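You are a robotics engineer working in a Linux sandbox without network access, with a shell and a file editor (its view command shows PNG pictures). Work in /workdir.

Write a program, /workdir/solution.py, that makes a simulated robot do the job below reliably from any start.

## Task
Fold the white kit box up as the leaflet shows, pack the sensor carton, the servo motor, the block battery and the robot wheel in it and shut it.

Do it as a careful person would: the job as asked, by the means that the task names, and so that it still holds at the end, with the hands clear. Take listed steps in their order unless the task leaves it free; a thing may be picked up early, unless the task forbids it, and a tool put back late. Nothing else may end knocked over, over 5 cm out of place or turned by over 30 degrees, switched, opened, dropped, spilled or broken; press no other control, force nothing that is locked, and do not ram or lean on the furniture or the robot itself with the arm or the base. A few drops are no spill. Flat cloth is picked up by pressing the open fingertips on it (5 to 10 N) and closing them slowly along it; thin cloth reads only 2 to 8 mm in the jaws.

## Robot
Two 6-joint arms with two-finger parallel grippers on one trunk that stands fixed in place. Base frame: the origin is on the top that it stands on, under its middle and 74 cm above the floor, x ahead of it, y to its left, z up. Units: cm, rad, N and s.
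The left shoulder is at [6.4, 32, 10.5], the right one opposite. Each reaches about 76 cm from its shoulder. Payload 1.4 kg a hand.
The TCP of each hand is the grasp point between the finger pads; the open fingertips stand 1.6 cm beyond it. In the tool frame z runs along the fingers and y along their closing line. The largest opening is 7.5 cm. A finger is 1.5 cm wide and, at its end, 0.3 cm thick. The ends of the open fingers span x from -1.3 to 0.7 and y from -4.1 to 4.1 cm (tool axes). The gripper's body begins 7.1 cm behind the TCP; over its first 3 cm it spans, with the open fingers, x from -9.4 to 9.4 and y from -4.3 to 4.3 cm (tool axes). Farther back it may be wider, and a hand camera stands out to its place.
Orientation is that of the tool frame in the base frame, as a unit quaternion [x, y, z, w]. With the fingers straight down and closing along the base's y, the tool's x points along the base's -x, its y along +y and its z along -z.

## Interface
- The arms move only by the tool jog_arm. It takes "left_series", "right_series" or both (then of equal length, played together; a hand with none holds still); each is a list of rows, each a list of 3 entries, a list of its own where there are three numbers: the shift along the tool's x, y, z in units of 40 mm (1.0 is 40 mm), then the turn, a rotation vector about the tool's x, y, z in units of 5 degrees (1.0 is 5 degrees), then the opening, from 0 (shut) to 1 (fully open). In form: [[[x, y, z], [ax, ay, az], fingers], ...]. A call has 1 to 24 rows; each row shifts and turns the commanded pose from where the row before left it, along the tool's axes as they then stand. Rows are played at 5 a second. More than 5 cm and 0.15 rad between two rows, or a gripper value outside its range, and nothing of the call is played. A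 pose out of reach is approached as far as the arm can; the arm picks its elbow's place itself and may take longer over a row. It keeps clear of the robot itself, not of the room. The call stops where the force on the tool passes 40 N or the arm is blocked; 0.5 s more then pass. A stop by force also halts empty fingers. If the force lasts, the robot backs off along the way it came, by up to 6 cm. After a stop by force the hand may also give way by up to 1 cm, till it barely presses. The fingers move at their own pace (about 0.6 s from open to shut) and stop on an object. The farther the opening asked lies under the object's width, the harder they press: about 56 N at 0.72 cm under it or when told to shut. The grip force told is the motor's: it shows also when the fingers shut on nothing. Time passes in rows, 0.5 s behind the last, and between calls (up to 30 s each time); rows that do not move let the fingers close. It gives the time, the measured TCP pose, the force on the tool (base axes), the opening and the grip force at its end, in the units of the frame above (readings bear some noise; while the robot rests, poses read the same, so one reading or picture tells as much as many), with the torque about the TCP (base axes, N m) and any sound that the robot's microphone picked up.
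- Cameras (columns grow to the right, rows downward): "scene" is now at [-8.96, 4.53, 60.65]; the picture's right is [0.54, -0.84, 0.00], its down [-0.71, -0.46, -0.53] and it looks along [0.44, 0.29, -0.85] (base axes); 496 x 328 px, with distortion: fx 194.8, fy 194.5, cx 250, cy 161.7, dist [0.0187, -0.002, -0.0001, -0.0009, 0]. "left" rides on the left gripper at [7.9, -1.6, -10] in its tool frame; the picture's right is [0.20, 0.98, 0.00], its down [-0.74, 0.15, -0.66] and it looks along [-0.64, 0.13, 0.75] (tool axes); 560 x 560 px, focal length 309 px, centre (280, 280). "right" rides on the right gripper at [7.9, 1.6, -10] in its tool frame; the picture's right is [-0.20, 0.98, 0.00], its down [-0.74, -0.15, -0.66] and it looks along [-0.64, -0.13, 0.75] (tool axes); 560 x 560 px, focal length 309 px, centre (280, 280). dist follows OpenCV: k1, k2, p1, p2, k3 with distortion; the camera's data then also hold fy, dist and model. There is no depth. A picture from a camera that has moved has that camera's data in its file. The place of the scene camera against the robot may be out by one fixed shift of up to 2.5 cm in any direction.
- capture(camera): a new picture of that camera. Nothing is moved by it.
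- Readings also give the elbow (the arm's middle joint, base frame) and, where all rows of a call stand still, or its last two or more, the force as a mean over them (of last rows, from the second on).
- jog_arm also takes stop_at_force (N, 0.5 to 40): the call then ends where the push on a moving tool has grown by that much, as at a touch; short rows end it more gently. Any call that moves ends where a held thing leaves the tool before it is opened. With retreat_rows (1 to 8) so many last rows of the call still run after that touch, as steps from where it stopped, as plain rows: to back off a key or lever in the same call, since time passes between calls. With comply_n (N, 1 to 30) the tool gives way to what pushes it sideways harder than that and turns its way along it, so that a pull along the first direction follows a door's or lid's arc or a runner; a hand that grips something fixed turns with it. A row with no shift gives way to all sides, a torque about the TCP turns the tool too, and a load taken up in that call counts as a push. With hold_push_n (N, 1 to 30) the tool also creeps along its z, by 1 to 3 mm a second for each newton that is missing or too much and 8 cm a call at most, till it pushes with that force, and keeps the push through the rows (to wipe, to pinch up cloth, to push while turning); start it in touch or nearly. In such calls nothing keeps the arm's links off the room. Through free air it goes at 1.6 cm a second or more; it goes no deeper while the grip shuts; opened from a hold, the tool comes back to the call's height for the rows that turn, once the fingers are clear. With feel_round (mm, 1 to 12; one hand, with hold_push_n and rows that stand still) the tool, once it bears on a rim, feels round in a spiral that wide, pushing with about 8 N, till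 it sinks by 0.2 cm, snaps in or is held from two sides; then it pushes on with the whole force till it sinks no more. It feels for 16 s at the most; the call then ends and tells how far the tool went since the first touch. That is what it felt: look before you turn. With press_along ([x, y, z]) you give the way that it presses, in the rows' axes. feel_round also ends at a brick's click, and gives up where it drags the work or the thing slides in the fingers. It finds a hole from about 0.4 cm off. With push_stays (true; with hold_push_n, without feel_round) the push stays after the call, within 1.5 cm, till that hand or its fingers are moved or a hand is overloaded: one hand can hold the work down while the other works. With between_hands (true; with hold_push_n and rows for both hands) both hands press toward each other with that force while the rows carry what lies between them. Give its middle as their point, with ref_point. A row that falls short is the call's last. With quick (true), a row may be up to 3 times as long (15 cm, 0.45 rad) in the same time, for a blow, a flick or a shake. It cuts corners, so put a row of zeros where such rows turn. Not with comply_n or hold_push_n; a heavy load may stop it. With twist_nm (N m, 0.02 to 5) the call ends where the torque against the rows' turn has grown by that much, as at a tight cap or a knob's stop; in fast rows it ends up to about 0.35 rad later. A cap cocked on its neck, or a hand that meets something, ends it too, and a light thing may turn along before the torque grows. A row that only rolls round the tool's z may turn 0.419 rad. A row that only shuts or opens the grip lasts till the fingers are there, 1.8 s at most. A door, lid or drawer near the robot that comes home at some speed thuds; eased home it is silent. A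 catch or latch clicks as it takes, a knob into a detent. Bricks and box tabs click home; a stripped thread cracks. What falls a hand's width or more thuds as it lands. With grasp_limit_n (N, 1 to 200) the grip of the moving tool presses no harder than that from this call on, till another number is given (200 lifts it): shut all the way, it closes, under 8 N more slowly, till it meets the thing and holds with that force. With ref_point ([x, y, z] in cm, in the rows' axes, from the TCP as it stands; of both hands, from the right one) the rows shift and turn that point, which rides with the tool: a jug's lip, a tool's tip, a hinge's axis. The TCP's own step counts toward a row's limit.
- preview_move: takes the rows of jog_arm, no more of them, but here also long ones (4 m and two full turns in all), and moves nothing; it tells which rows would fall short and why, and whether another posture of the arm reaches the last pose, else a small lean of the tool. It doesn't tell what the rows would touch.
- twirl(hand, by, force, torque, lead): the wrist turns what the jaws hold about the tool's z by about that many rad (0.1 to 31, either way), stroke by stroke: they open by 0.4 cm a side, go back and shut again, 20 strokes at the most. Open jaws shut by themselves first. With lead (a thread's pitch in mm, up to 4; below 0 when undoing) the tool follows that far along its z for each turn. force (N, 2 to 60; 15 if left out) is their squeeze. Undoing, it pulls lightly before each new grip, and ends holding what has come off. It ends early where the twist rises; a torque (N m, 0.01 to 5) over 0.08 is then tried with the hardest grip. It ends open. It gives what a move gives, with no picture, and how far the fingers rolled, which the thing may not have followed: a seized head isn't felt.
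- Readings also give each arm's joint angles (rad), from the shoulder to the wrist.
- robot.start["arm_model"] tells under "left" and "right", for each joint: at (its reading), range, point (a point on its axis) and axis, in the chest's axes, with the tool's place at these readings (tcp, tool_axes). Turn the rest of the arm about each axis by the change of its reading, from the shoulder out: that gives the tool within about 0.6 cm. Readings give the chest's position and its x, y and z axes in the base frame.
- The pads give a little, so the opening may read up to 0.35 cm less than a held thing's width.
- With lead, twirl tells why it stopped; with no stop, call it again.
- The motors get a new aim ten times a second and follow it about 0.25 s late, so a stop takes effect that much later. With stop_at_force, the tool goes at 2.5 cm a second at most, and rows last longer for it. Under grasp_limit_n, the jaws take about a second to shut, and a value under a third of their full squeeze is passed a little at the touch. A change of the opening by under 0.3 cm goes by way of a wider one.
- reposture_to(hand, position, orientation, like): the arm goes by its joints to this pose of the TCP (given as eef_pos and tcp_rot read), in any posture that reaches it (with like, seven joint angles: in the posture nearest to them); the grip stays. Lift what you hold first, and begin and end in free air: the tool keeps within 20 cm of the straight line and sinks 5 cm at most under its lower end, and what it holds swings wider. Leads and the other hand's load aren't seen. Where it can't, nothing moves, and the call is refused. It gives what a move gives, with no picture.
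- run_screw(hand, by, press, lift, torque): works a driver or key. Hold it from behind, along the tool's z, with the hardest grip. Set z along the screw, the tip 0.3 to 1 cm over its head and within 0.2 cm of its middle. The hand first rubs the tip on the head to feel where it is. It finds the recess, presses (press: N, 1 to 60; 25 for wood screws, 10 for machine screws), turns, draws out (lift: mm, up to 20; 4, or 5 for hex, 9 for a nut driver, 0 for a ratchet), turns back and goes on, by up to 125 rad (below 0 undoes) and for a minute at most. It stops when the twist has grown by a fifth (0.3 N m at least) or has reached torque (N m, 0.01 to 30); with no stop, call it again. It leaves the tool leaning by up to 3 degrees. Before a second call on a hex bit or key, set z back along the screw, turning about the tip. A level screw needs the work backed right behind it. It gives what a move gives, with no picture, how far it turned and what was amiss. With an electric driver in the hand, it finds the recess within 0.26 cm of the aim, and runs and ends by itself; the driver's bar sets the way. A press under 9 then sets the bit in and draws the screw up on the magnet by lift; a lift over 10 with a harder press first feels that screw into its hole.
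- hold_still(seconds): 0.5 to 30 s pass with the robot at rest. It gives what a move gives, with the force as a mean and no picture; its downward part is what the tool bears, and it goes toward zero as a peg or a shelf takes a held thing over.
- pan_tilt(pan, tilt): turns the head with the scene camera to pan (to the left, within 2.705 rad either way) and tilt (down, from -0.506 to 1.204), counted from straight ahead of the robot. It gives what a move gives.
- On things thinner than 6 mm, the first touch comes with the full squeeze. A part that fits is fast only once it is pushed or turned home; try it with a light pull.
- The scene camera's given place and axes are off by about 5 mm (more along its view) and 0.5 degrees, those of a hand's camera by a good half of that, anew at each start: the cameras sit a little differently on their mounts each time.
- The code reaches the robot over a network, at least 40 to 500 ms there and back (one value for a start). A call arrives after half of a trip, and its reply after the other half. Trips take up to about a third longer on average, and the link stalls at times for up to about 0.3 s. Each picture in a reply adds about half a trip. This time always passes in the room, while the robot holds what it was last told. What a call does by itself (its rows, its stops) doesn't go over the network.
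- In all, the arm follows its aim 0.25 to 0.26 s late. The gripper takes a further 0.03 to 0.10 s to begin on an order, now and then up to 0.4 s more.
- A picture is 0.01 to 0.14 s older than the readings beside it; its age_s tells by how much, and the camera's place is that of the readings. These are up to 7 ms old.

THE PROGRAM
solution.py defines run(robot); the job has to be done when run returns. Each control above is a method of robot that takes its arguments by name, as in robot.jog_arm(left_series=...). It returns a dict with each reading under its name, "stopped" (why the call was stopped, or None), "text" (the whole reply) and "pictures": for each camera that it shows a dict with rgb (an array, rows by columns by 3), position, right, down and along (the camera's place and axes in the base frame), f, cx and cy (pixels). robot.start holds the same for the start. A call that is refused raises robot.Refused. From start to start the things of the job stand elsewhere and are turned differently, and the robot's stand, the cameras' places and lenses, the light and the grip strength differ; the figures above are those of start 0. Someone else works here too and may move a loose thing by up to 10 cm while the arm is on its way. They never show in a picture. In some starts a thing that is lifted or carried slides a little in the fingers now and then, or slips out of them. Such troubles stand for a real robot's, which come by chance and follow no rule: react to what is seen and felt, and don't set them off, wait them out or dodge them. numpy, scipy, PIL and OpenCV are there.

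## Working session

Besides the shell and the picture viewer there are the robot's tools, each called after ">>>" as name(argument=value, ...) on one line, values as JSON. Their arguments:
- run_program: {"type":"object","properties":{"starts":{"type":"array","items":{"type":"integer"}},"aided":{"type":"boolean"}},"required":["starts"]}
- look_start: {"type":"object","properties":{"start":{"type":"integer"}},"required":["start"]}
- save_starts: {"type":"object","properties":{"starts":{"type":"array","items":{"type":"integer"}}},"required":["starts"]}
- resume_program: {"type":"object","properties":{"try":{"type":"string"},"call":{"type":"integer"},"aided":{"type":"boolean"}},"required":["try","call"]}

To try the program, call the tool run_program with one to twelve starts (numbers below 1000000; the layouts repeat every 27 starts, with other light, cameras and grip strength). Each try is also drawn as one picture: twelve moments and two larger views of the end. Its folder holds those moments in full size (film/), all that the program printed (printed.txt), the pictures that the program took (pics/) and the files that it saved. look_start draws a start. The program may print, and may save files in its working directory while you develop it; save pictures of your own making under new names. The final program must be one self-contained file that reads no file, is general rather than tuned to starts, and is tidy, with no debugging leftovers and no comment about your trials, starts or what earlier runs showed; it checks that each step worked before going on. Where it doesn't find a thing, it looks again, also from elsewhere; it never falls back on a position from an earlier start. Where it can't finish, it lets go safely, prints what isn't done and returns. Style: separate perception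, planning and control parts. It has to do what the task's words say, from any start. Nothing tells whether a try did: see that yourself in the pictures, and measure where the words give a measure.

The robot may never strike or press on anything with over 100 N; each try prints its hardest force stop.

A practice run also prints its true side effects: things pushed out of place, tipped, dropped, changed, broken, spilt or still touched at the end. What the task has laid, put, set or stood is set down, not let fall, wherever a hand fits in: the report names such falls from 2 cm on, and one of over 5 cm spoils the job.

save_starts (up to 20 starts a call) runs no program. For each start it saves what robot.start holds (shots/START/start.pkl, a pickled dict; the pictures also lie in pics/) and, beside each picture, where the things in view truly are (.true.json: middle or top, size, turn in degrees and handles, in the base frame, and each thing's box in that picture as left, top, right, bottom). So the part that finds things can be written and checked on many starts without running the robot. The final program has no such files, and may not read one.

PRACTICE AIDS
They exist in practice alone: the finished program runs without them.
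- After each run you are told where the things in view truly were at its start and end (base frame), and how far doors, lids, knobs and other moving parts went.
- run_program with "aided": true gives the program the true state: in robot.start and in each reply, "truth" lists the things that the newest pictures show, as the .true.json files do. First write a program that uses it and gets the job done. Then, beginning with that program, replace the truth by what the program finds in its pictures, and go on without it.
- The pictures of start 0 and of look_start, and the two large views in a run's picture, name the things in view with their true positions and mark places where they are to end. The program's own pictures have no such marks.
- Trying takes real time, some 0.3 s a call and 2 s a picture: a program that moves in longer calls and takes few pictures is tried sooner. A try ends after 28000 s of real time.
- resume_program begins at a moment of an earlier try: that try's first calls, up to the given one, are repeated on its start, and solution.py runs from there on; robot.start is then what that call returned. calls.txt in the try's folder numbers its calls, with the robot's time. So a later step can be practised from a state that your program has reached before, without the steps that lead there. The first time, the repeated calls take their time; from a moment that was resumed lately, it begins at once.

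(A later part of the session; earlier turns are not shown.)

View /workdir/view/a.png

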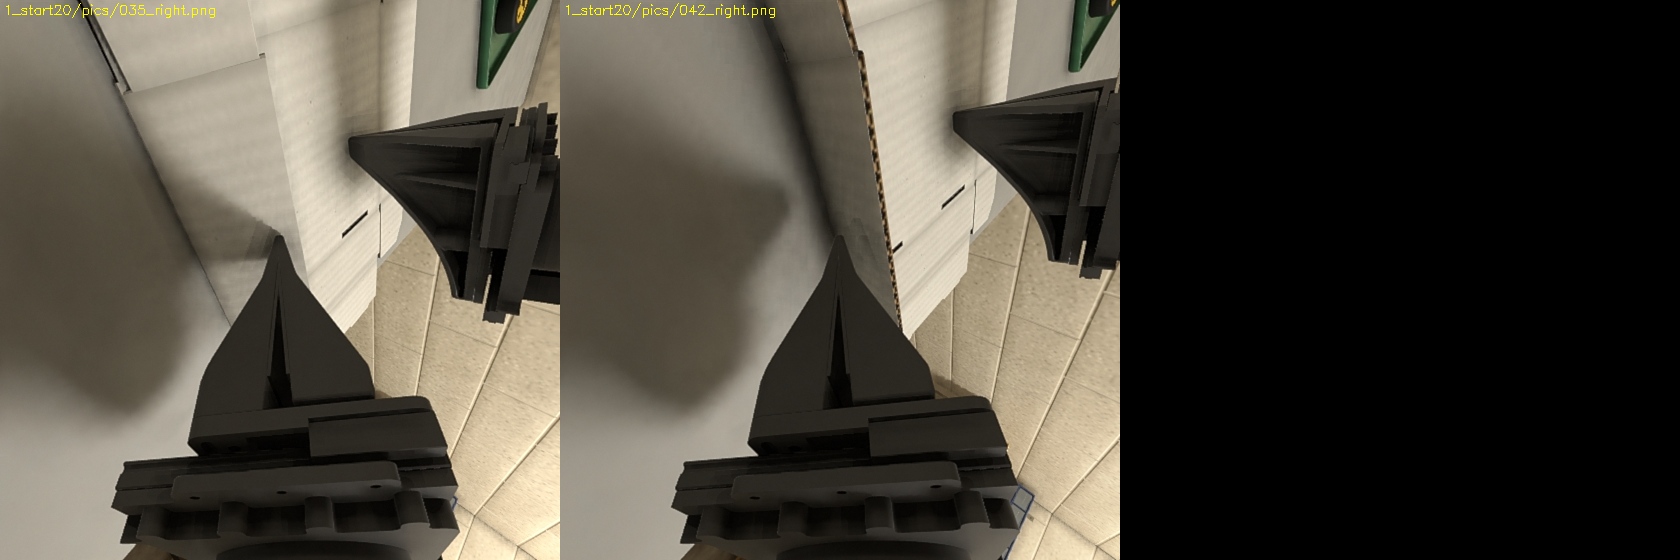

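```bash
cd /workdir; mkdir -p src; cat > src/a_geometry.py <<'E'
"""Folds the kit box, packs the four parts into it and shuts it.

Lengths are in cm, angles of hinges in degrees, other angles in rad. The box frame has u toward the
front wall, v to the left of that and z up, with its origin on the table under the middle of the bottom.
"""
import itertools

import cv2
import numpy as np
from scipy.ndimage import map_coordinates
from scipy.spatial.transform import Rotation

# ======================================================================================================
# Models: the arms, the hands and the box
# ======================================================================================================

HANDS = ('left', 'right')
SIDE = {'left': 1, 'right': -1}
OTHER = {'left': 'right', 'right': 'left'}
X, Y, Z = np.eye(3)


def unit(v):
    v = np.asarray(v, float)
    return v / (np.linalg.norm(v, axis=-1, keepdims=True) + 1e-12)


def skew(v):
    return np.array([[0, -v[2], v[1]], [v[2], 0, -v[0]], [-v[1], v[0], 0]])


def turn(axis, angle):
    """Rotation matrices about a unit axis, for one angle or an array of them."""
    k, a = skew(axis), np.asarray(angle, float)[..., None, None]
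    return np.eye(3) + np.sin(a) * k + (1 - np.cos(a)) * (k @ k)


def from_rotvec(w):
    return Rotation.from_rotvec(w).as_matrix()


def to_rotvec(R):
    return Rotation.from_matrix(R).as_rotvec()


def frame(fingers, closing):
    """The tool's axes for these directions of the fingers and of their closing line."""
    z = unit(fingers)
    y = unit(np.asarray(closing, float) - z * (z @ closing))
    return np.column_stack([np.cross(y, z), y, z])


JOINT_MIN = np.array([-2.583, -1.536, 0.035, -1.536, 0.035, -2.059])
JOINT_MAX = np.array([3.019, 2.059, 3.054, 1.536, 3.107, 2.059])
JOINT_STIFFNESS = np.array([80, 80, 80, 10.5, 10.5, 10.5])
JOINT_LAG = np.radians([0.28, 0.55, 0.5, 0.52, 0.52, 0.4])
UPPER_ARM, FOREARM, WRIST = 26.4, np.array([24.5, 0, 6.0]), 7.4
WRIST_TO_TCP = np.array([4.4, 0, 16.63])
FLANGE = turn(Y, np.pi / 2)
FULL_OPENING = 7.5
TIP_Z = 1.6


def shoulder(hand):
    return np.array([6.0, 30.0 * SIDE[hand], 10.5])


def arm_chain(hand, q):
    """Points on the six joint axes, these axes, and the TCP's position and axes."""
    s, q = -SIDE[hand], np.moveaxis(np.asarray(q, float), -1, 0)
    base = turn(Z, s * q[0])
    upper = base @ turn(Y, q[1])
    fore = upper @ turn(Y, q[2] - np.pi / 2)
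    link = fore @ turn(Y, q[3])
    wrist = link @ turn(Z, -s * (q[4] - np.pi / 2))
    R = wrist @ turn(X, s * q[5]) @ FLANGE
    points = [shoulder(hand) + 0 * base[..., 0], shoulder(hand) + 2 * base[..., 0]]
    points.append(points[-1] + UPPER_ARM * upper[..., 2])
    points.append(points[-1] + fore @ FOREARM)
    points += [points[-1] + WRIST * link[..., 0]] * 2
    axes = [s * base[..., 2], base[..., 1], base[..., 1], base[..., 1], -s * link[..., 2], s * wrist[..., 0]]
    return points, axes, points[-1] + R @ WRIST_TO_TCP, R


def forward(hand, q):
    return arm_chain(hand, q)[2:]


def inverse(hand, p, R):
    """Joint angles for TCP poses, and their margin to the nearest limit (negative: out of reach)."""
    s = -SIDE[hand]
    w = p - R @ WRIST_TO_TCP - shoulder(hand)
    azimuth = np.arctan2(w[..., 1], w[..., 0])
    M = turn(Z, -azimuth) @ R @ FLANGE.T
    yaw = np.arcsin(np.clip(M[..., 1, 0], -1, 1))
    pitch = (np.arctan2(-M[..., 2, 0], M[..., 0, 0]) + np.pi / 2) % (2 * np.pi) - np.pi / 2
    N = turn(Z, -yaw) @ turn(Y, -pitch) @ M
    out = np.hypot(w[..., 0], w[..., 1]) - 2 - WRIST * np.cos(pitch)
    up = w[..., 2] + WRIST * np.sin(pitch)
    span, fore = np.hypot(out, up), np.linalg.norm(FOREARM)
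    bend = np.arccos(np.clip((span ** 2 - UPPER_ARM ** 2 - fore ** 2) / (2 * UPPER_ARM * fore), -1, 1))
    lift = np.arctan2(out, up) - np.arctan2(fore * np.sin(bend), UPPER_ARM + fore * np.cos(bend))
    elbow = bend + np.arctan2(FOREARM[2], FOREARM[0])
    q = np.stack([s * azimuth, lift, elbow, pitch - lift - elbow + np.pi / 2, np.pi / 2 - s * yaw,
                  s * np.arctan2(N[..., 2, 1], N[..., 1, 1])], -1)
    margin = np.minimum(np.minimum(q - JOINT_MIN, JOINT_MAX - q).min(-1), (UPPER_ARM + fore - span) / 8)
    return q, margin


def jacobian(hand, q, at):
    """Motion (rows: shift, turn) of the tool at the place `at` for each joint (columns)."""
    points, axes, _, _ = arm_chain(hand, q)
    return np.array([np.r_[np.cross(a, at - p), a] for p, a in zip(points, axes)]).T


def fingertip(finger, opening):
    """The end of a finger (+1 or -1; 0 for the point between them) in the tool frame."""
    return np.array([0.1, finger * opening / 2, TIP_Z])


# Cross-sections of a finger from its tip back: z, x of the back edge, and its thickness.
FINGER_SECTIONS = ((1.6, -0.5, 0.22), (-1.45, -3.8, 0.62), (-3.3, -6.3, 1.45), (-4.4, -9.2, 1.9), (-7.1, -9.4, 2.7))
FINGER_FRONT = 0.7


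class Panel:
    """A rigid piece of the blank: its outline lying flat, its hinge and the edges that are cut."""

    def __init__(self, parent, pivot, axis, outline, cuts):
        self.parent, self.outline = parent, np.array(outline, float)
        self.pivot, self.axis = np.array([*pivot, CARD / 2]), np.array([*axis, 0.0])
        ends = np.roll(self.outline, -1, 0)
        normals = unit((ends - self.outline) @ [[0, -1], [1, 0]])
        self.normals = normals * np.sign(((self.outline - self.outline.mean(0)) * normals).sum(1))[:, None]
        self.cuts = [(self.outline[i], ends[i], self.normals[i]) for i in cuts]


CARD = 0.3
HALF_WIDTH, HALF_LENGTH, WALL = 8.15, 6.66, 4.69


def blank_panels():
    def both(half):
        return half + [(u, -v) for u, v in half[::-1]]

    panels = {
        'bottom': Panel(None, (0, 0), (0, 0), both([(6.66, 8.15), (-6.66, 8.15)]), ()),
        'front wall': Panel('bottom', (6.66, 0), (0, -1), both([(11.35, 8.27), (7.2, 8.27), (6.66, 8.15)]), (0, 4)),
        'wall top': Panel('front wall', (11.35, 0), (0, -1), both([(12.03, 7.85), (11.35, 7.88)]), ()),
        'inner wall': Panel('wall top', (12.03, 0), (0, -1), both([(16.4, 7.55), (12.03, 7.85)]), (0, 2)),
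        'back wall': Panel('bottom', (-6.66, 0), (0, 1), both([(-6.66, 8.14), (-11.38, 8.14)]), (0, 2)),
        'lid': Panel('back wall', (-11.38, 0), (0, 1), both([(-11.38, 7.72), (-23.63, 7.72)]), ()),
        'flap': Panel('lid', (-23.63, 0), (0, 1), both([(-23.63, 7.17), (-27.48, 6.08)]), (0, 1, 2)),
    }
    panels['inner wall'].cuts.append((np.array([16.4, -2.75]), np.array([16.4, 2.75]), X[:2]))
    for s in (1, -1):
        m = np.array([1, s])
        panels['side', s] = Panel('bottom', m * (0, 8.15), (s, 0),
                                  m * [(6.33, 8.15), (6.33, 12.84), (-6.33, 12.84), (-6.33, 8.15)], (1,))
        panels['front ear', s] = Panel(('side', s), m * (6.33, 10), (0, -1), m * [
            (6.33, 8.47), (12.24, 8.47), (12.24, 11.62), (10.25, 12.64), (6.33, 12.64)], range(4))
        panels['back ear', s] = Panel(('side', s), m * (-6.33, 10), (0, 1), m * [
            (-6.33, 8.48), (-11.78, 8.48), (-11.78, 11.62), (-9.78, 12.65), (-6.33, 12.65)], range(4))
        panels['wing', s] = Panel('lid', m * (-17, 7.72), (s, 0), m * [
            (-12.1, 7.72), (-12.2, 8.45), (-12.75, 9.25), (-13.6, 10.0), (-14.8, 10.8), (-16.35, 11.55),
            (-21.45, 11.53), (-22.85, 7.72)], range(7))
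        panels['inner wall'].cuts.append((m * (16.72, 2.9), m * (16.72, 6.05), X[:2]))
        panels['bottom'].cuts += [(m * (5.76, 2.58), m * (5.76, 6.32), X[:2]), (m * (6.24, 2.58), m * (6.24, 6.32), -X[:2])]
    return panels


PANELS = blank_panels()
HINGES = [name for name in PANELS if name != 'bottom']


def fold(angles):
    """For each panel the rotation and shift that take it from the flat blank to its place in the box frame."""
    placed = {'bottom': (np.eye(3), np.zeros(3))}
    for name in HINGES:
        panel = PANELS[name]
        R, t = placed[panel.parent]
        bend = turn(panel.axis, np.radians(angles.get(name, 0.0)))
        placed[name] = R @ bend, t + R @ (panel.pivot - bend @ panel.pivot)
    return placed
E
cat > src/b_track.py <<'E'


# ======================================================================================================
# Perception
# ======================================================================================================

class View:
    """A picture with its camera."""

    def __init__(self, picture):
        self.rgb = np.asarray(picture['rgb'])
        self.position = np.array(picture['position'], float)
        self.axes = Rotation.from_matrix(np.column_stack([picture[k] for k in ('right', 'down', 'along')])).as_matrix()
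        self.focal = np.array([picture['f'], picture.get('fy', picture['f'])])
        self.centre = np.array([picture['cx'], picture['cy']])
        self.radial = np.array(picture.get('dist', [0, 0]), float)[:2]
        self.size = np.array(self.rgb.shape[1::-1])
        self.hidden = np.zeros(self.rgb.shape[:2], np.uint8)

    def pixels(self, local):
        """Where points given in the camera's axes show."""
        xy = local[..., :2] / np.maximum(local[..., 2:], 0.5)
        r2 = np.minimum((xy ** 2).sum(-1, keepdims=True), 4)
        return xy * (1 + self.radial[0] * r2 + self.radial[1] * r2 ** 2) * self.focal + self.centre

    def project(self, points):
        return self.pixels((points - self.position) @ self.axes)

    def hide(self, points):
        """Marks the convex hull of these points as hidden by the robot."""
        if ((points - self.position) @ self.axes[:, 2]).min() > 0.5:
            hull = cv2.convexHull(np.clip(self.project(points), -5000, 5000).astype(np.int32))
            cv2.fillConvexPoly(self.hidden, hull, 1)
            cv2.polylines(self.hidden, [hull], True, 1, int(self.size[0] / 40))

    def sees(self, pixels):
        inside = ((pixels > 3) & (pixels < self.size - 4)).all(-1)
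        i = np.clip(pixels, 0, self.size - 1).astype(int)
        return inside & (self.hidden[i[..., 1], i[..., 0]] == 0)


def sample(image, pixels):
    return map_coordinates(image, [pixels[..., 1], pixels[..., 0]], order=1, mode='nearest')


def edge_samples(spacing=0.35):
    """Points along all cut edges of the flat blank: panel index, place, and outward direction."""
    rows = []
    for i, panel in enumerate(PANELS.values()):
        for a, b, normal in panel.cuts:
            n = int(np.linalg.norm(b - a) / spacing)
            rows += [(i, *(a + (b - a) * (k + 0.5) / n), CARD / 2, *normal, 0) for k in range(n)]
    rows = np.array(rows)
    return rows[:, 0].astype(int), rows[:, 1:4], rows[:, 4:]


EDGE_PANEL, EDGE_POINT, EDGE_OUTWARD = edge_samples()


def covered(points, eye, placed):
    """Which points of the box frame lie behind a panel, seen from the eye."""
    result = np.zeros(len(points), bool)
    for name, (R, t) in placed.items():
        panel, start, end = PANELS[name], (eye - t) @ R, (points - t) @ R
        ray = end - start
        for height in (0, CARD):
            share = (height - start[2]) / np.where(abs(ray[:, 2]) < 1e-9, 1e-9, ray[:, 2])
            hit = start[:2] + share[:, None] * ray[:, :2]
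            within = (hit @ panel.normals.T - (panel.outline * panel.normals).sum(1) < 0.05).all(1)
            result |= within & (share > 0) & ((1 - share) * np.linalg.norm(ray, axis=1) > 0.15) & \
                ((abs(end[:, 2] - CARD / 2) > CARD / 2 + 0.01) | (height == CARD * (start[2] > 0)))
    return result


class Edges:
    """The cut edges of the box as a camera at this pose in the box frame should show them."""

    def __init__(self, view, eye, axes, angles):
        placed = fold(angles)
        R = np.array([placed[name][0] for name in PANELS])[EDGE_PANEL]
        t = np.array([placed[name][1] for name in PANELS])[EDGE_PANEL]
        middle = np.einsum('nij,nj->ni', R, EDGE_POINT) + t
        outward = np.einsum('nij,nj->ni', R, EDGE_OUTWARD)
        toward = unit(eye - middle)
        facing = (toward * R[:, :, 2]).sum(1)
        points = middle + R[:, :, 2] * np.sign(facing)[:, None] * CARD / 2
        local = (points - eye) @ axes
        pixels = view.pixels(local)
        along = unit(view.pixels(local + 0.05 * np.cross(R[:, :, 2], outward) @ axes) - pixels)
        normals = along @ [[0, 1], [-1, 0]]
        normals *= np.sign(((view.pixels(local + 0.05 * outward @ axes) - pixels) * normals).sum(1))[:, None]
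        cut_shows = (toward * outward).sum(1) > 0.15
        keep = view.sees(pixels) & (local[:, 2] > 4) & ((abs(facing) > 0.12) | cut_shows) & ~covered(points, eye, placed)
        self.placed, self.view, self.axes = placed, view, axes
        self.panel, self.points, self.local = EDGE_PANEL[keep], points[keep], local[keep]
        self.pixels, self.normals = pixels[keep], normals[keep]
        self.darkens = (cut_shows | ((R[:, 2, 2] > 0.95) & (middle[:, 2] < 1)))[keep]

    def shift(self, motion):
        """How the edges move in the picture as their points move like this in the box frame."""
        return (self.view.pixels(self.local + 1e-3 * motion @ self.axes) - self.pixels) / 1e-3

    def shifts(self, eye, hinges):
        """Picture motion for a shift and a turn of the camera and for each of these hinges."""
        motions = [-np.broadcast_to(a, self.points.shape) for a in (X, Y, Z)]
        motions += [np.cross(self.points - eye, a) for a in (X, Y, Z)]
        for name in hinges:
            R, t = self.placed[name]
            moved = np.isin(self.panel, CARRIED[name])[:, None]
            motions.append(moved * np.cross(R @ PANELS[name].axis, self.points - R @ PANELS[name].pivot - t) * np.pi / 180)
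        return np.stack([self.shift(m) for m in motions], -1)


def carried_by(name):
    return [list(PANELS).index(name)] + [i for k, p in PANELS.items() if p.parent == name for i in carried_by(k)]


CARRIED = {name: carried_by(name) for name in HINGES}


class EdgeFit:
    """Fits the camera's pose in the box frame and some hinge angles to the card's edges in a picture."""

    def __init__(self, view, eye, axes, angles, hinges, covariance):
        self.view, self.eye, self.axes, self.angles, self.hinges = view, eye, axes, angles, hinges
        self.prior, self.prior_weight = covariance, np.linalg.inv(covariance)
        self.image = np.log(view.rgb[..., 2].astype(np.float32) + 25)
        self.sharp = cv2.GaussianBlur(self.image, (0, 0), 0.8)
        self.rng = np.random.default_rng(0)

    def state(self, x):
        angles = {**self.angles, **{name: self.angles.get(name, 0) + a for name, a in zip(self.hinges, x[6:])}}
        return self.eye + x[:3], from_rotvec(x[3:6]) @ self.axes, angles

    def edges(self, x):
        eye, axes, angles = self.state(x)
        edges = Edges(self.view, eye, axes, angles)
        return edges, edges.shifts(eye, self.hinges)

    def search(self, x, covariance, blur, count, keep):
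        """The best few of many random guesses, judged on a blurred picture."""
        edges, shifts = self.edges(x)
        pick = self.rng.permutation(len(edges.pixels))[:160]
        soft = cv2.GaussianBlur(self.image, (0, 0), blur)
        slope = np.dstack([cv2.Sobel(soft, cv2.CV_32F, 1, 0), cv2.Sobel(soft, cv2.CV_32F, 0, 1)]) * blur / 8
        slope[self.view.hidden > 0] = 0
        slope[[0, -1]], slope[:, [0, -1]] = 0, 0
        steps = self.rng.standard_normal((count, len(x))) @ np.linalg.cholesky(covariance).T
        steps[0] = 0
        moved = edges.pixels[pick] + (steps @ shifts[pick].reshape(-1, len(x)).T).reshape(count, -1, 2)
        i = np.clip(moved + 0.5, 0, self.view.size - 1).astype(int)
        fall = -(slope[i[..., 1], i[..., 0]] * edges.normals[pick]).sum(-1)
        score = np.tanh(np.where(edges.darkens[pick], fall, abs(fall) / 2) / 0.05).sum(1)
        score -= 0.3 * (((x + steps) @ self.prior_weight) * (x + steps)).sum(1)
        chosen = []
        for k in np.argsort(-score)[:200]:
            if len(chosen) < keep and all(np.linalg.norm(moved[k] - moved[j], axis=1).mean() > 2 * blur for j in chosen):
                chosen.append(k)
        return x + steps[chosen]

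    def refine(self, x, reaches):
        """Draws each edge to the nearest step in the picture, in ever shorter reaches."""
        for reach in reaches:
            edges, shifts = self.edges(x)
            offsets = np.arange(-reach - 1, reach + 1.01, 0.5)
            values = sample(self.sharp, edges.pixels[:, None] + edges.normals[:, None] * offsets[:, None])
            fall = values[:, :-2] - values[:, 2:]
            fall = np.where(edges.darkens[:, None], fall, abs(fall))
            best = (np.minimum(fall, 0.12 + fall / 8) * np.exp(-0.5 * (offsets[1:-1] / reach) ** 2))[:, 1:-1].argmax(1) + 1
            before, peak, after = (fall[np.arange(len(best)), best + k] for k in (-1, 0, 1))
            found = offsets[best + 1] + 0.25 * np.clip((after - before) / (2 * peak - before - after + 1e-6), -2, 2)
            strength = np.clip((peak - 0.015) / 0.03, 0, 1)
            J = np.einsum('ni,nik->nk', edges.normals, shifts)
            step = np.zeros(len(x))
            for _ in range(5):
                weight = strength / (1 + ((found - J @ step) / (0.3 * reach)) ** 2) / max(1.5, reach / 3) ** 2
                information = J.T @ (J * weight[:, None]) + self.prior_weight
                step = np.linalg.solve(information, J.T @ (weight * found) - self.prior_weight @ x)
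            x = x + step
        matched = (abs(found - J @ step) < 1.0) & (strength > 0.5)
        return dict(x=x, covariance=np.linalg.inv(information), edges=edges, matched=matched,
                    score=matched.sum() - 0.5 * (~matched & edges.darkens).sum() - x @ self.prior_weight @ x)

    def solve(self):
        x = np.zeros(len(self.prior))
        edges, shifts = self.edges(x)
        if len(edges.pixels) < 20:
            return None
        spread = np.sqrt(np.einsum('nik,kl,nil->n', shifts, self.prior, shifts).mean())
        starts, covariance = [x], self.prior * 1.5
        for blur, count in ((6, 8000), (3, 3000)):
            if spread > blur:
                starts = [y for start in starts for y in self.search(start, covariance, blur, count, 5 if len(starts) == 1 else 1)]
                J = shifts.reshape(-1, len(x))
                covariance = np.linalg.inv(self.prior_weight + 3 * J.T @ J / len(J) / (2 * blur) ** 2)
        fits = [self.refine(start, (8, 6, 4, 3, 2)) for start in starts if len(self.edges(start)[0].pixels) >= 20]
        return max(fits, key=lambda fit: fit['score'], default=None)


class Estimate:
    """A Kalman filter over the errors of both arms and the pose of the box on the table.

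    Each arm has 18 errors: its joints' zeros, the seat of its hand and the seat of its base.
    """

    ARM_SPREAD = np.r_[[0.012] * 3, [0.04] * 3, [0.25] * 3, [0.02] * 3, [0.3] * 3, [0.01] * 3]
    PICTURE_SPREAD = np.r_[[0.07] * 3, [0.003] * 3]
    SLOT = {'left': slice(0, 18), 'right': slice(18, 36), 'box': slice(36, 39)}

    def __init__(self):
        self.x = np.zeros(39)
        self.covariance = np.diag(np.r_[self.ARM_SPREAD, self.ARM_SPREAD, 1, 1, 1] ** 2)
        self.angles = {name: 0.0 for name in HINGES}
        self.angle_spread = {name: 0.0 for name in HINGES}

    @property
    def origin(self):
        return np.array([*self.x[36:38], 0])

    @property
    def heading(self):
        return turn(Z, self.x[38])

    def place_box(self, pose, shift, twist):
        self.x[36:] = pose
        self.covariance[36:], self.covariance[:, 36:] = 0, 0
        self.box_may_have_moved(shift, twist)

    def box_may_have_moved(self, shift, twist):
        self.covariance[36:, 36:] += np.diag([shift, shift, twist]) ** 2

    def expect(self, name, angle, spread):
        self.angles[name], self.angle_spread[name] = angle, spread

    @staticmethod
    def sensitivity(hand, q, at):
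        points, _, _, R = arm_chain(hand, q)
        seat = np.block([[R, -skew(at - points[-1]) @ R], [0 * R, R]])
        base = np.block([[np.eye(3), -skew(at - shoulder(hand) * [1, 1, 0])], [0 * R, np.eye(3)]])
        return np.hstack([jacobian(hand, q, at), seat, base])

    def true_pose(self, hand, q):
        """Where the TCP truly is when the joints read q."""
        x = self.x[self.SLOT[hand]]
        points, _, _, R = arm_chain(hand, q + x[:6])
        wrist, R, lean = points[-1] + R @ x[6:9], R @ from_rotvec(x[9:12]), from_rotvec(x[15:])
        foot = shoulder(hand) * [1, 1, 0]
        return foot + x[12:15] + lean @ (wrist + R @ WRIST_TO_TCP - foot), lean @ R

    def joints_for(self, hand, p, R):
        """The joint readings at which the TCP truly has this pose."""
        x = self.x[self.SLOT[hand]]
        foot, lean = shoulder(hand) * [1, 1, 0], from_rotvec(x[15:])
        wrist, R = foot + (p - R @ WRIST_TO_TCP - foot - x[12:15]) @ lean, lean.T @ R @ from_rotvec(x[9:12]).T
        return inverse(hand, wrist + R @ (WRIST_TO_TCP - x[6:9]), R)[0] - x[:6]

    def correct(self, view, hand, q):
        """Moves the camera of a hand's picture to where it truly is."""
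        (p, R), (true_p, true_R) = forward(hand, q), self.true_pose(hand, q)
        view.position, view.axes = true_p + true_R @ R.T @ (view.position - p), true_R @ R.T @ view.axes

    def observation(self, hand, q, position):
        """How the state moves a hand camera against the box, in the box's axes."""
        H = np.zeros((6, 39))
        H[:, self.SLOT[hand]] = self.sensitivity(hand, q, position)
        H[:2, 36:38], H[:3, 38], H[5, 38] = -np.eye(2), np.cross(position - self.origin, Z), -1
        return np.kron(np.eye(2), self.heading.T) @ H

    def fit_box(self, view, hand, q):
        """Fits the box in a corrected picture and, if it matches, takes in what that tells."""
        H = self.observation(hand, q, view.position)
        hinges = [name for name in HINGES if self.angle_spread[name] > 0]
        prior = np.diag(np.r_[self.PICTURE_SPREAD, [self.angle_spread[name] for name in hinges]] ** 2)
        prior[:6, :6] += H @ self.covariance @ H.T
        fitter = EdgeFit(view, (view.position - self.origin) @ self.heading, self.heading.T @ view.axes,
                         self.angles, hinges, prior)
        fit = self.last_fit = fitter.solve()
        if fit is None or fit['matched'].sum() < 40 or fit['matched'][fit['edges'].darkens].mean() < 0.6:
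            return False
        gain = self.covariance @ H.T @ np.linalg.inv(prior[:6, :6])
        self.x = self.x + gain @ fit['x'][:6]
        self.covariance = self.covariance - gain @ (prior - fit['covariance'])[:6, :6] @ gain.T
        self.angles = fitter.state(fit['x'])[2]
        for name, variance in zip(hinges, np.diag(fit['covariance'])[6:]):
            self.angle_spread[name] = max(np.sqrt(variance), 0.7)
        return True


def hide_own_hand(view, p, R, opening):
    for finger in (1, -1):
        for a, b in zip(FINGER_SECTIONS, FINGER_SECTIONS[1:]):
            corners = [(x, finger * (opening / 2 + y), z) for z, back, thick in (a, b) for x in (FINGER_FRONT, back) for y in (0, thick)]
            view.hide(p + np.array(corners) @ R.T)
    view.hide(p + np.array(list(itertools.product((-9.4, 0.9), (-5.2, 5.2), (-6.3, -12)))) @ R.T)
E
cat > /tmp/a.py <<'E'
import pickle,time
exec(open('src/a_geometry.py').read()); exec(open('src/b_track.py').read())
np.set_printoptions(precision=2,suppress=True,linewidth=160)
F=pickle.load(open('tools/fits.pkl','rb')); d=None; rng=np.random.default_rng(1)
for f in F:
    if f['d']!=d:
        d=f['d']; E=Estimate(); tr=np.array([*f['o'][:2],np.arctan2(f['B'][1,0],f['B'][0,0])]); E.place_box(tr+rng.normal(0,[1,1,.03]),1.2,.04)
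    h=f['h']; r=f['r']; p,R=np.array(r[h+'_eef_pos']),Rotation.from_quat(r[h+'_tcp_rot']).as_matrix(); q=inverse(h,p,R)[0]
    v=View(f['pic']); hide_own_hand(v,p,R,7.5); E.correct(v,h,q); pre=(v.position-E.origin)@E.heading-f['c']; t=time.time(); ok=E.fit_box(v,h,q); t=time.time()-t
    v=View(f['pic']); E.correct(v,h,q); ft=E.last_fit
    assert np.abs(E.joints_for(h,*E.true_pose(h,q))-q).max()<1e-6
    if F.index(f)%9 in(0,1,2,4,8) if False else True: print(d[9:],h[0],ok,ft['matched'].sum(),len(ft['matched']),pre,(v.position-E.origin)@E.heading-f['c'],E.x[36:]-tr,'%.2f'%t)
E
python3 /tmp/a.py | awk 'NR%9==1||NR%9==2||NR%9==4||NR%9==0||/False/'
```

```text
6 l True 278 279 [-0.96 -0.2  -0.03] [-0.   -0.02  0.03] [-0.59  0.3   0.01] 1.24
6 l True 375 401 [ 0.18 -0.09 -0.29] [ 0.03 -0.05 -0.04] [-0.45  0.25  0.01] 0.54
6 l True 222 224 [ 0.13 -0.1  -0.02] [ 0.05 -0.04  0.01] [-0.59  0.16  0.01] 0.17
6 l True 407 418 [ 0.06 -0.06 -0.03] [ 0.05 -0.04 -0.03] [-0.76  0.22  0.02] 0.12
6 r True 235 236 [ 1.12 -0.3   0.57] [-0.01  0.05  0.01] [-0.3   0.41  0.02] 1.36
6 r True 231 236 [-0.14 -0.22  0.11] [-0.04  0.04 -0.04] [-0.05  0.52  0.03] 0.52
6 r True 320 327 [-0.03  0.15  0.24] [-0.07  0.07  0.12] [0.04 0.54 0.03] 0.24
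6 r True 337 351 [-0.   -0.14 -0.08] [-0.   -0.09 -0.06] [0.01 0.58 0.03] 0.12
12 l True 265 274 [ 0.72 -0.54  0.13] [ 0.01 -0.02  0.03] [-1.36  0.17 -0.  ] 1.31
12 l True 286 299 [ 0.3   0.1  -0.07] [ 0.   -0.   -0.03] [-1.06 -0.02  0.  ] 0.41
12 l True 241 251 [ 0.01  0.16 -0.08] [-0.01  0.09 -0.06] [-1.13 -0.13  0.01] 0.11
12 l True 383 390 [ 0.06  0.05 -0.02] [ 0.04  0.04 -0.02] [-1.19 -0.31  0.  ] 0.14
12 r True 215 234 [0.6  0.14 0.54] [0.01 0.01 0.03] [-0.61 -0.17  0.01] 1.23
12 r True 223 228 [-0.15  0.42 -0.1 ] [-0.    0.01  0.02] [-0.68 -0.1   0.01] 0.80
12 r True 165 165 [-0.1   0.22  0.15] [-0.02  0.15  0.18] [-0.74 -0.04  0.01] 0.24
12 r True 324 336 [-0.02  0.17  0.04] [-0.03  0.14  0.04] [-0.66  0.01  0.01] 0.09
20 l True 335 368 [ 0.99 -1.16  0.19] [ 0.18 -0.06 -0.02] [ 1.04  0.04 -0.01] 1.22
20 l True 230 240 [ 0.    0.39 -0.11] [-0.02  0.05 -0.02] [ 1.11  0.26 -0.02] 0.54
20 l True 172 190 [-0.07 -0.26  0.09] [-0.05 -0.05  0.03] [ 1.89 -0.01  0.  ] 0.23
20 l True 320 323 [-0.09  0.02 -0.04] [-0.07  0.01 -0.04] [1.99 0.04 0.01] 0.11
20 r True 259 262 [-2.69  0.    0.66] [-0.07  0.04 -0.03] [ 1.15 -0.53 -0.02] 1.29
20 r True 335 351 [-0.61  0.15  0.34] [-0.06 -0.05  0.08] [ 0.96 -0.69 -0.03] 0.48
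20 r True 322 345 [ 0.05 -0.08  0.02] [ 0.02 -0.03  0.01] [ 0.91 -0.68 -0.03] 0.09
20 r True 415 422 [0.1  0.05 0.06] [0.08 0.04 0.04] [ 0.84 -0.75 -0.03] 0.12
```

```bash
cd /workdir; cat > /tmp/a.py <<'E'
import pickle,time,sys
exec(open('src/a_geometry.py').read()); exec(open('src/b_track.py').read())
sys.path.insert(0,'tools'); from mont import mont
np.set_printoptions(precision=2,suppress=True,linewidth=160)
ims=[]
for h in HANDS:
  A=[]
  for s in range(27):
    r=pickle.load(open(f'shots/{s}/start.pkl','rb')); v=View(r['pictures'][h]); p,R=np.array(r[h+'_eef_pos']),Rotation.from_quat(r[h+'_tcp_rot']).as_matrix()
    A.append(np.r_[R.T@(v.position-p),np.degrees(to_rotvec(R.T@v.axes)),v.focal[0],v.centre,r[h+'_gripper_width']])
    if h=='right' and s in(3,4,5,6,10,12):
        im=cv2.resize(v.rgb[190:470,:,::-1],None,fx=1,fy=1); 
        for f in(1,-1):
            for z,b,t in FINGER_SECTIONS:
                for x,y in((.7,0),(.7,t),(b,0)):
                    m=v.project(p+R@[x,f*(r[h+'_gripper_width']/2+y),z])-[0,190]; cv2.circle(im,tuple((m*8).astype(int)),10,(0,0,255),-1,16,3)
        ims.append(im)
  A=np.array(A); print(h,A.mean(0),A.std(0))
mont(ims,'view/a.png',3)
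E
python3 /tmp/a.py
```

```text
left [  7.88  -1.62 -10.04 -34.34 -28.    74.71 308.9  280.   280.     7.5 ] [0.1  0.09 0.01 0.07 0.07 0.07 0.   0.   0.   0.01]
right [  7.86   1.64  -9.96 -29.51 -36.25  96.81 308.9  280.   280.     7.5 ] [0.05 0.06 0.02 0.06 0.08 0.08 0.   0.   0.   0.01]
```

View /workdir/view/a.png

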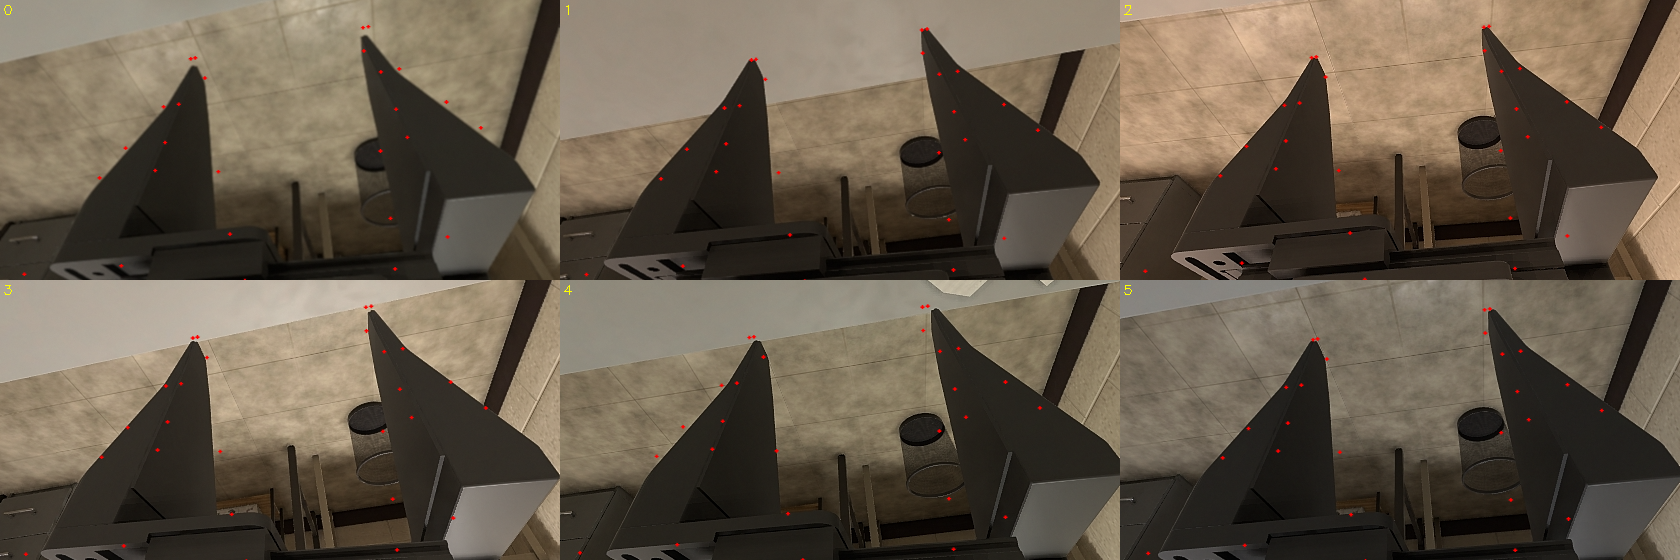

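```bash
cd /workdir; cat >> src/b_track.py <<'E'


# The ends of the open fingers as their outlines show them to the hand's camera, in the tool frame.
OUTLINED_TIPS = np.array([[0.62, -3.87, 1.6], [0.62, 3.87, 1.6]])


def fingertip_pixel(grey, near):
    """The end of the dark finger that points up the picture near this pixel, or None."""
    left, top = (near - [26, 26]).astype(int)
    window = cv2.resize(grey[top:top + 60, left:left + 52], None, fx=4, fy=4, interpolation=cv2.INTER_LINEAR)
    dark, bright = np.percentile(window, 6), np.median(window[:100])
    labels = cv2.connectedComponents((window < (dark + bright) / 2).astype(np.uint8))[1]
    rows, columns = np.nonzero(labels == np.bincount(labels[-1], minlength=2)[1:].argmax() + 1)
    if bright - dark < 35 or len(rows) < 1500 or not 20 < rows.min() < 190:
        return None
    end = np.sort(rows)[20]
    return np.array([left + (columns[(rows > end + 6) & (rows < end + 24)].mean() + 0.5) / 4, top + (end + 0.5) / 4]) - 0.5


def camera_seat_error(grey, view, p, R):
    """How far the hand's camera sits from its stated place, in the tool's axes, judged by the open fingers."""
    tips = p + OUTLINED_TIPS @ R.T
    stated = view.project(tips)
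    seen = [fingertip_pixel(grey, pixel) for pixel in stated]
    if any(pixel is None for pixel in seen):
        return None
    motions = [np.broadcast_to(-a, tips.shape) for a in R.T] + [np.cross(tips - view.position, view.axes[:, 2])]
    J = np.column_stack([(view.project(tips + 1e-3 * m) - stated).ravel() / 1e-3 for m in motions])
    weights = np.diag(1 / np.array([0.3, 0.3, 0.3, 0.006]) ** 2)
    return np.linalg.solve(J.T @ J / 0.25 + weights, J.T @ (np.array(seen) - stated).ravel() / 0.25)[:3]
E
cat > /tmp/a.py <<'E'
import pickle,time,sys
exec(open('src/a_geometry.py').read()); exec(open('src/b_track.py').read())
np.set_printoptions(precision=2,suppress=True,linewidth=160)
for h in HANDS:
  A=[];D=[]
  for s in range(27):
    r=pickle.load(open(f'shots/{s}/start.pkl','rb')); v=View(r['pictures'][h]); p,R=np.array(r[h+'_eef_pos']),Rotation.from_quat(r[h+'_tcp_rot']).as_matrix()
    g=v.rgb.mean(2).astype(np.float32); e=camera_seat_error(g,v,p,R)
    if e is not None: A.append(e); st=v.project(p+OUTLINED_TIPS@R.T); D.append(np.ravel([fingertip_pixel(g,m)-m for m in st]))
  A=np.array(A); print(h,len(A),A.mean(0),A.std(0),np.mean(D,0),np.std(D,0))
F=pickle.load(open('tools/fits.pkl','rb'))
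for i in range(0,54,9):
    G=F[i:i+9]; h=G[0]['h']; r=G[0]['r']; p,R=np.array(r[h+'_eef_pos']),Rotation.from_quat(r[h+'_tcp_rot']).as_matrix(); v=View(G[0]['pic'])
    gs=[f['pic']['rgb'].mean(2).astype(np.float32) for f in G]
    print(G[0]['d'],h,camera_seat_error(np.median(gs,0),v,p,R),np.std([e for e in [camera_seat_error(g,v,p,R) for g in gs] if e is not None],0))
E
python3 /tmp/a.py
```

```text
left 27 [-0.06  0.07  0.35] [0.35 0.23 0.39] [-3.6   2.94  0.73  2.81] [5.82 5.   5.89 4.44]
right 25 [-0.16 -0.09  0.3 ] [0.26 0.23 0.38] [-0.95  0.97  3.53 -0.38] [4.4  3.56 6.28 3.72]
012_start6 left [0.1  0.3  0.36] [0.09 0.03 0.15]
012_start6 right [-0.28 -0.14  0.43] [0.01 0.01 0.02]
012_start12 left [-0.36  0.41  0.56] [0.19 0.15 0.22]
012_start12 right [-0.33 -0.22  0.54] [0.06 0.02 0.08]
012_start20 left [0.29 0.08 0.27] [0.31 0.12 0.27]
012_start20 right [-0.09  0.02  0.16] [0.   0.   0.01]
```

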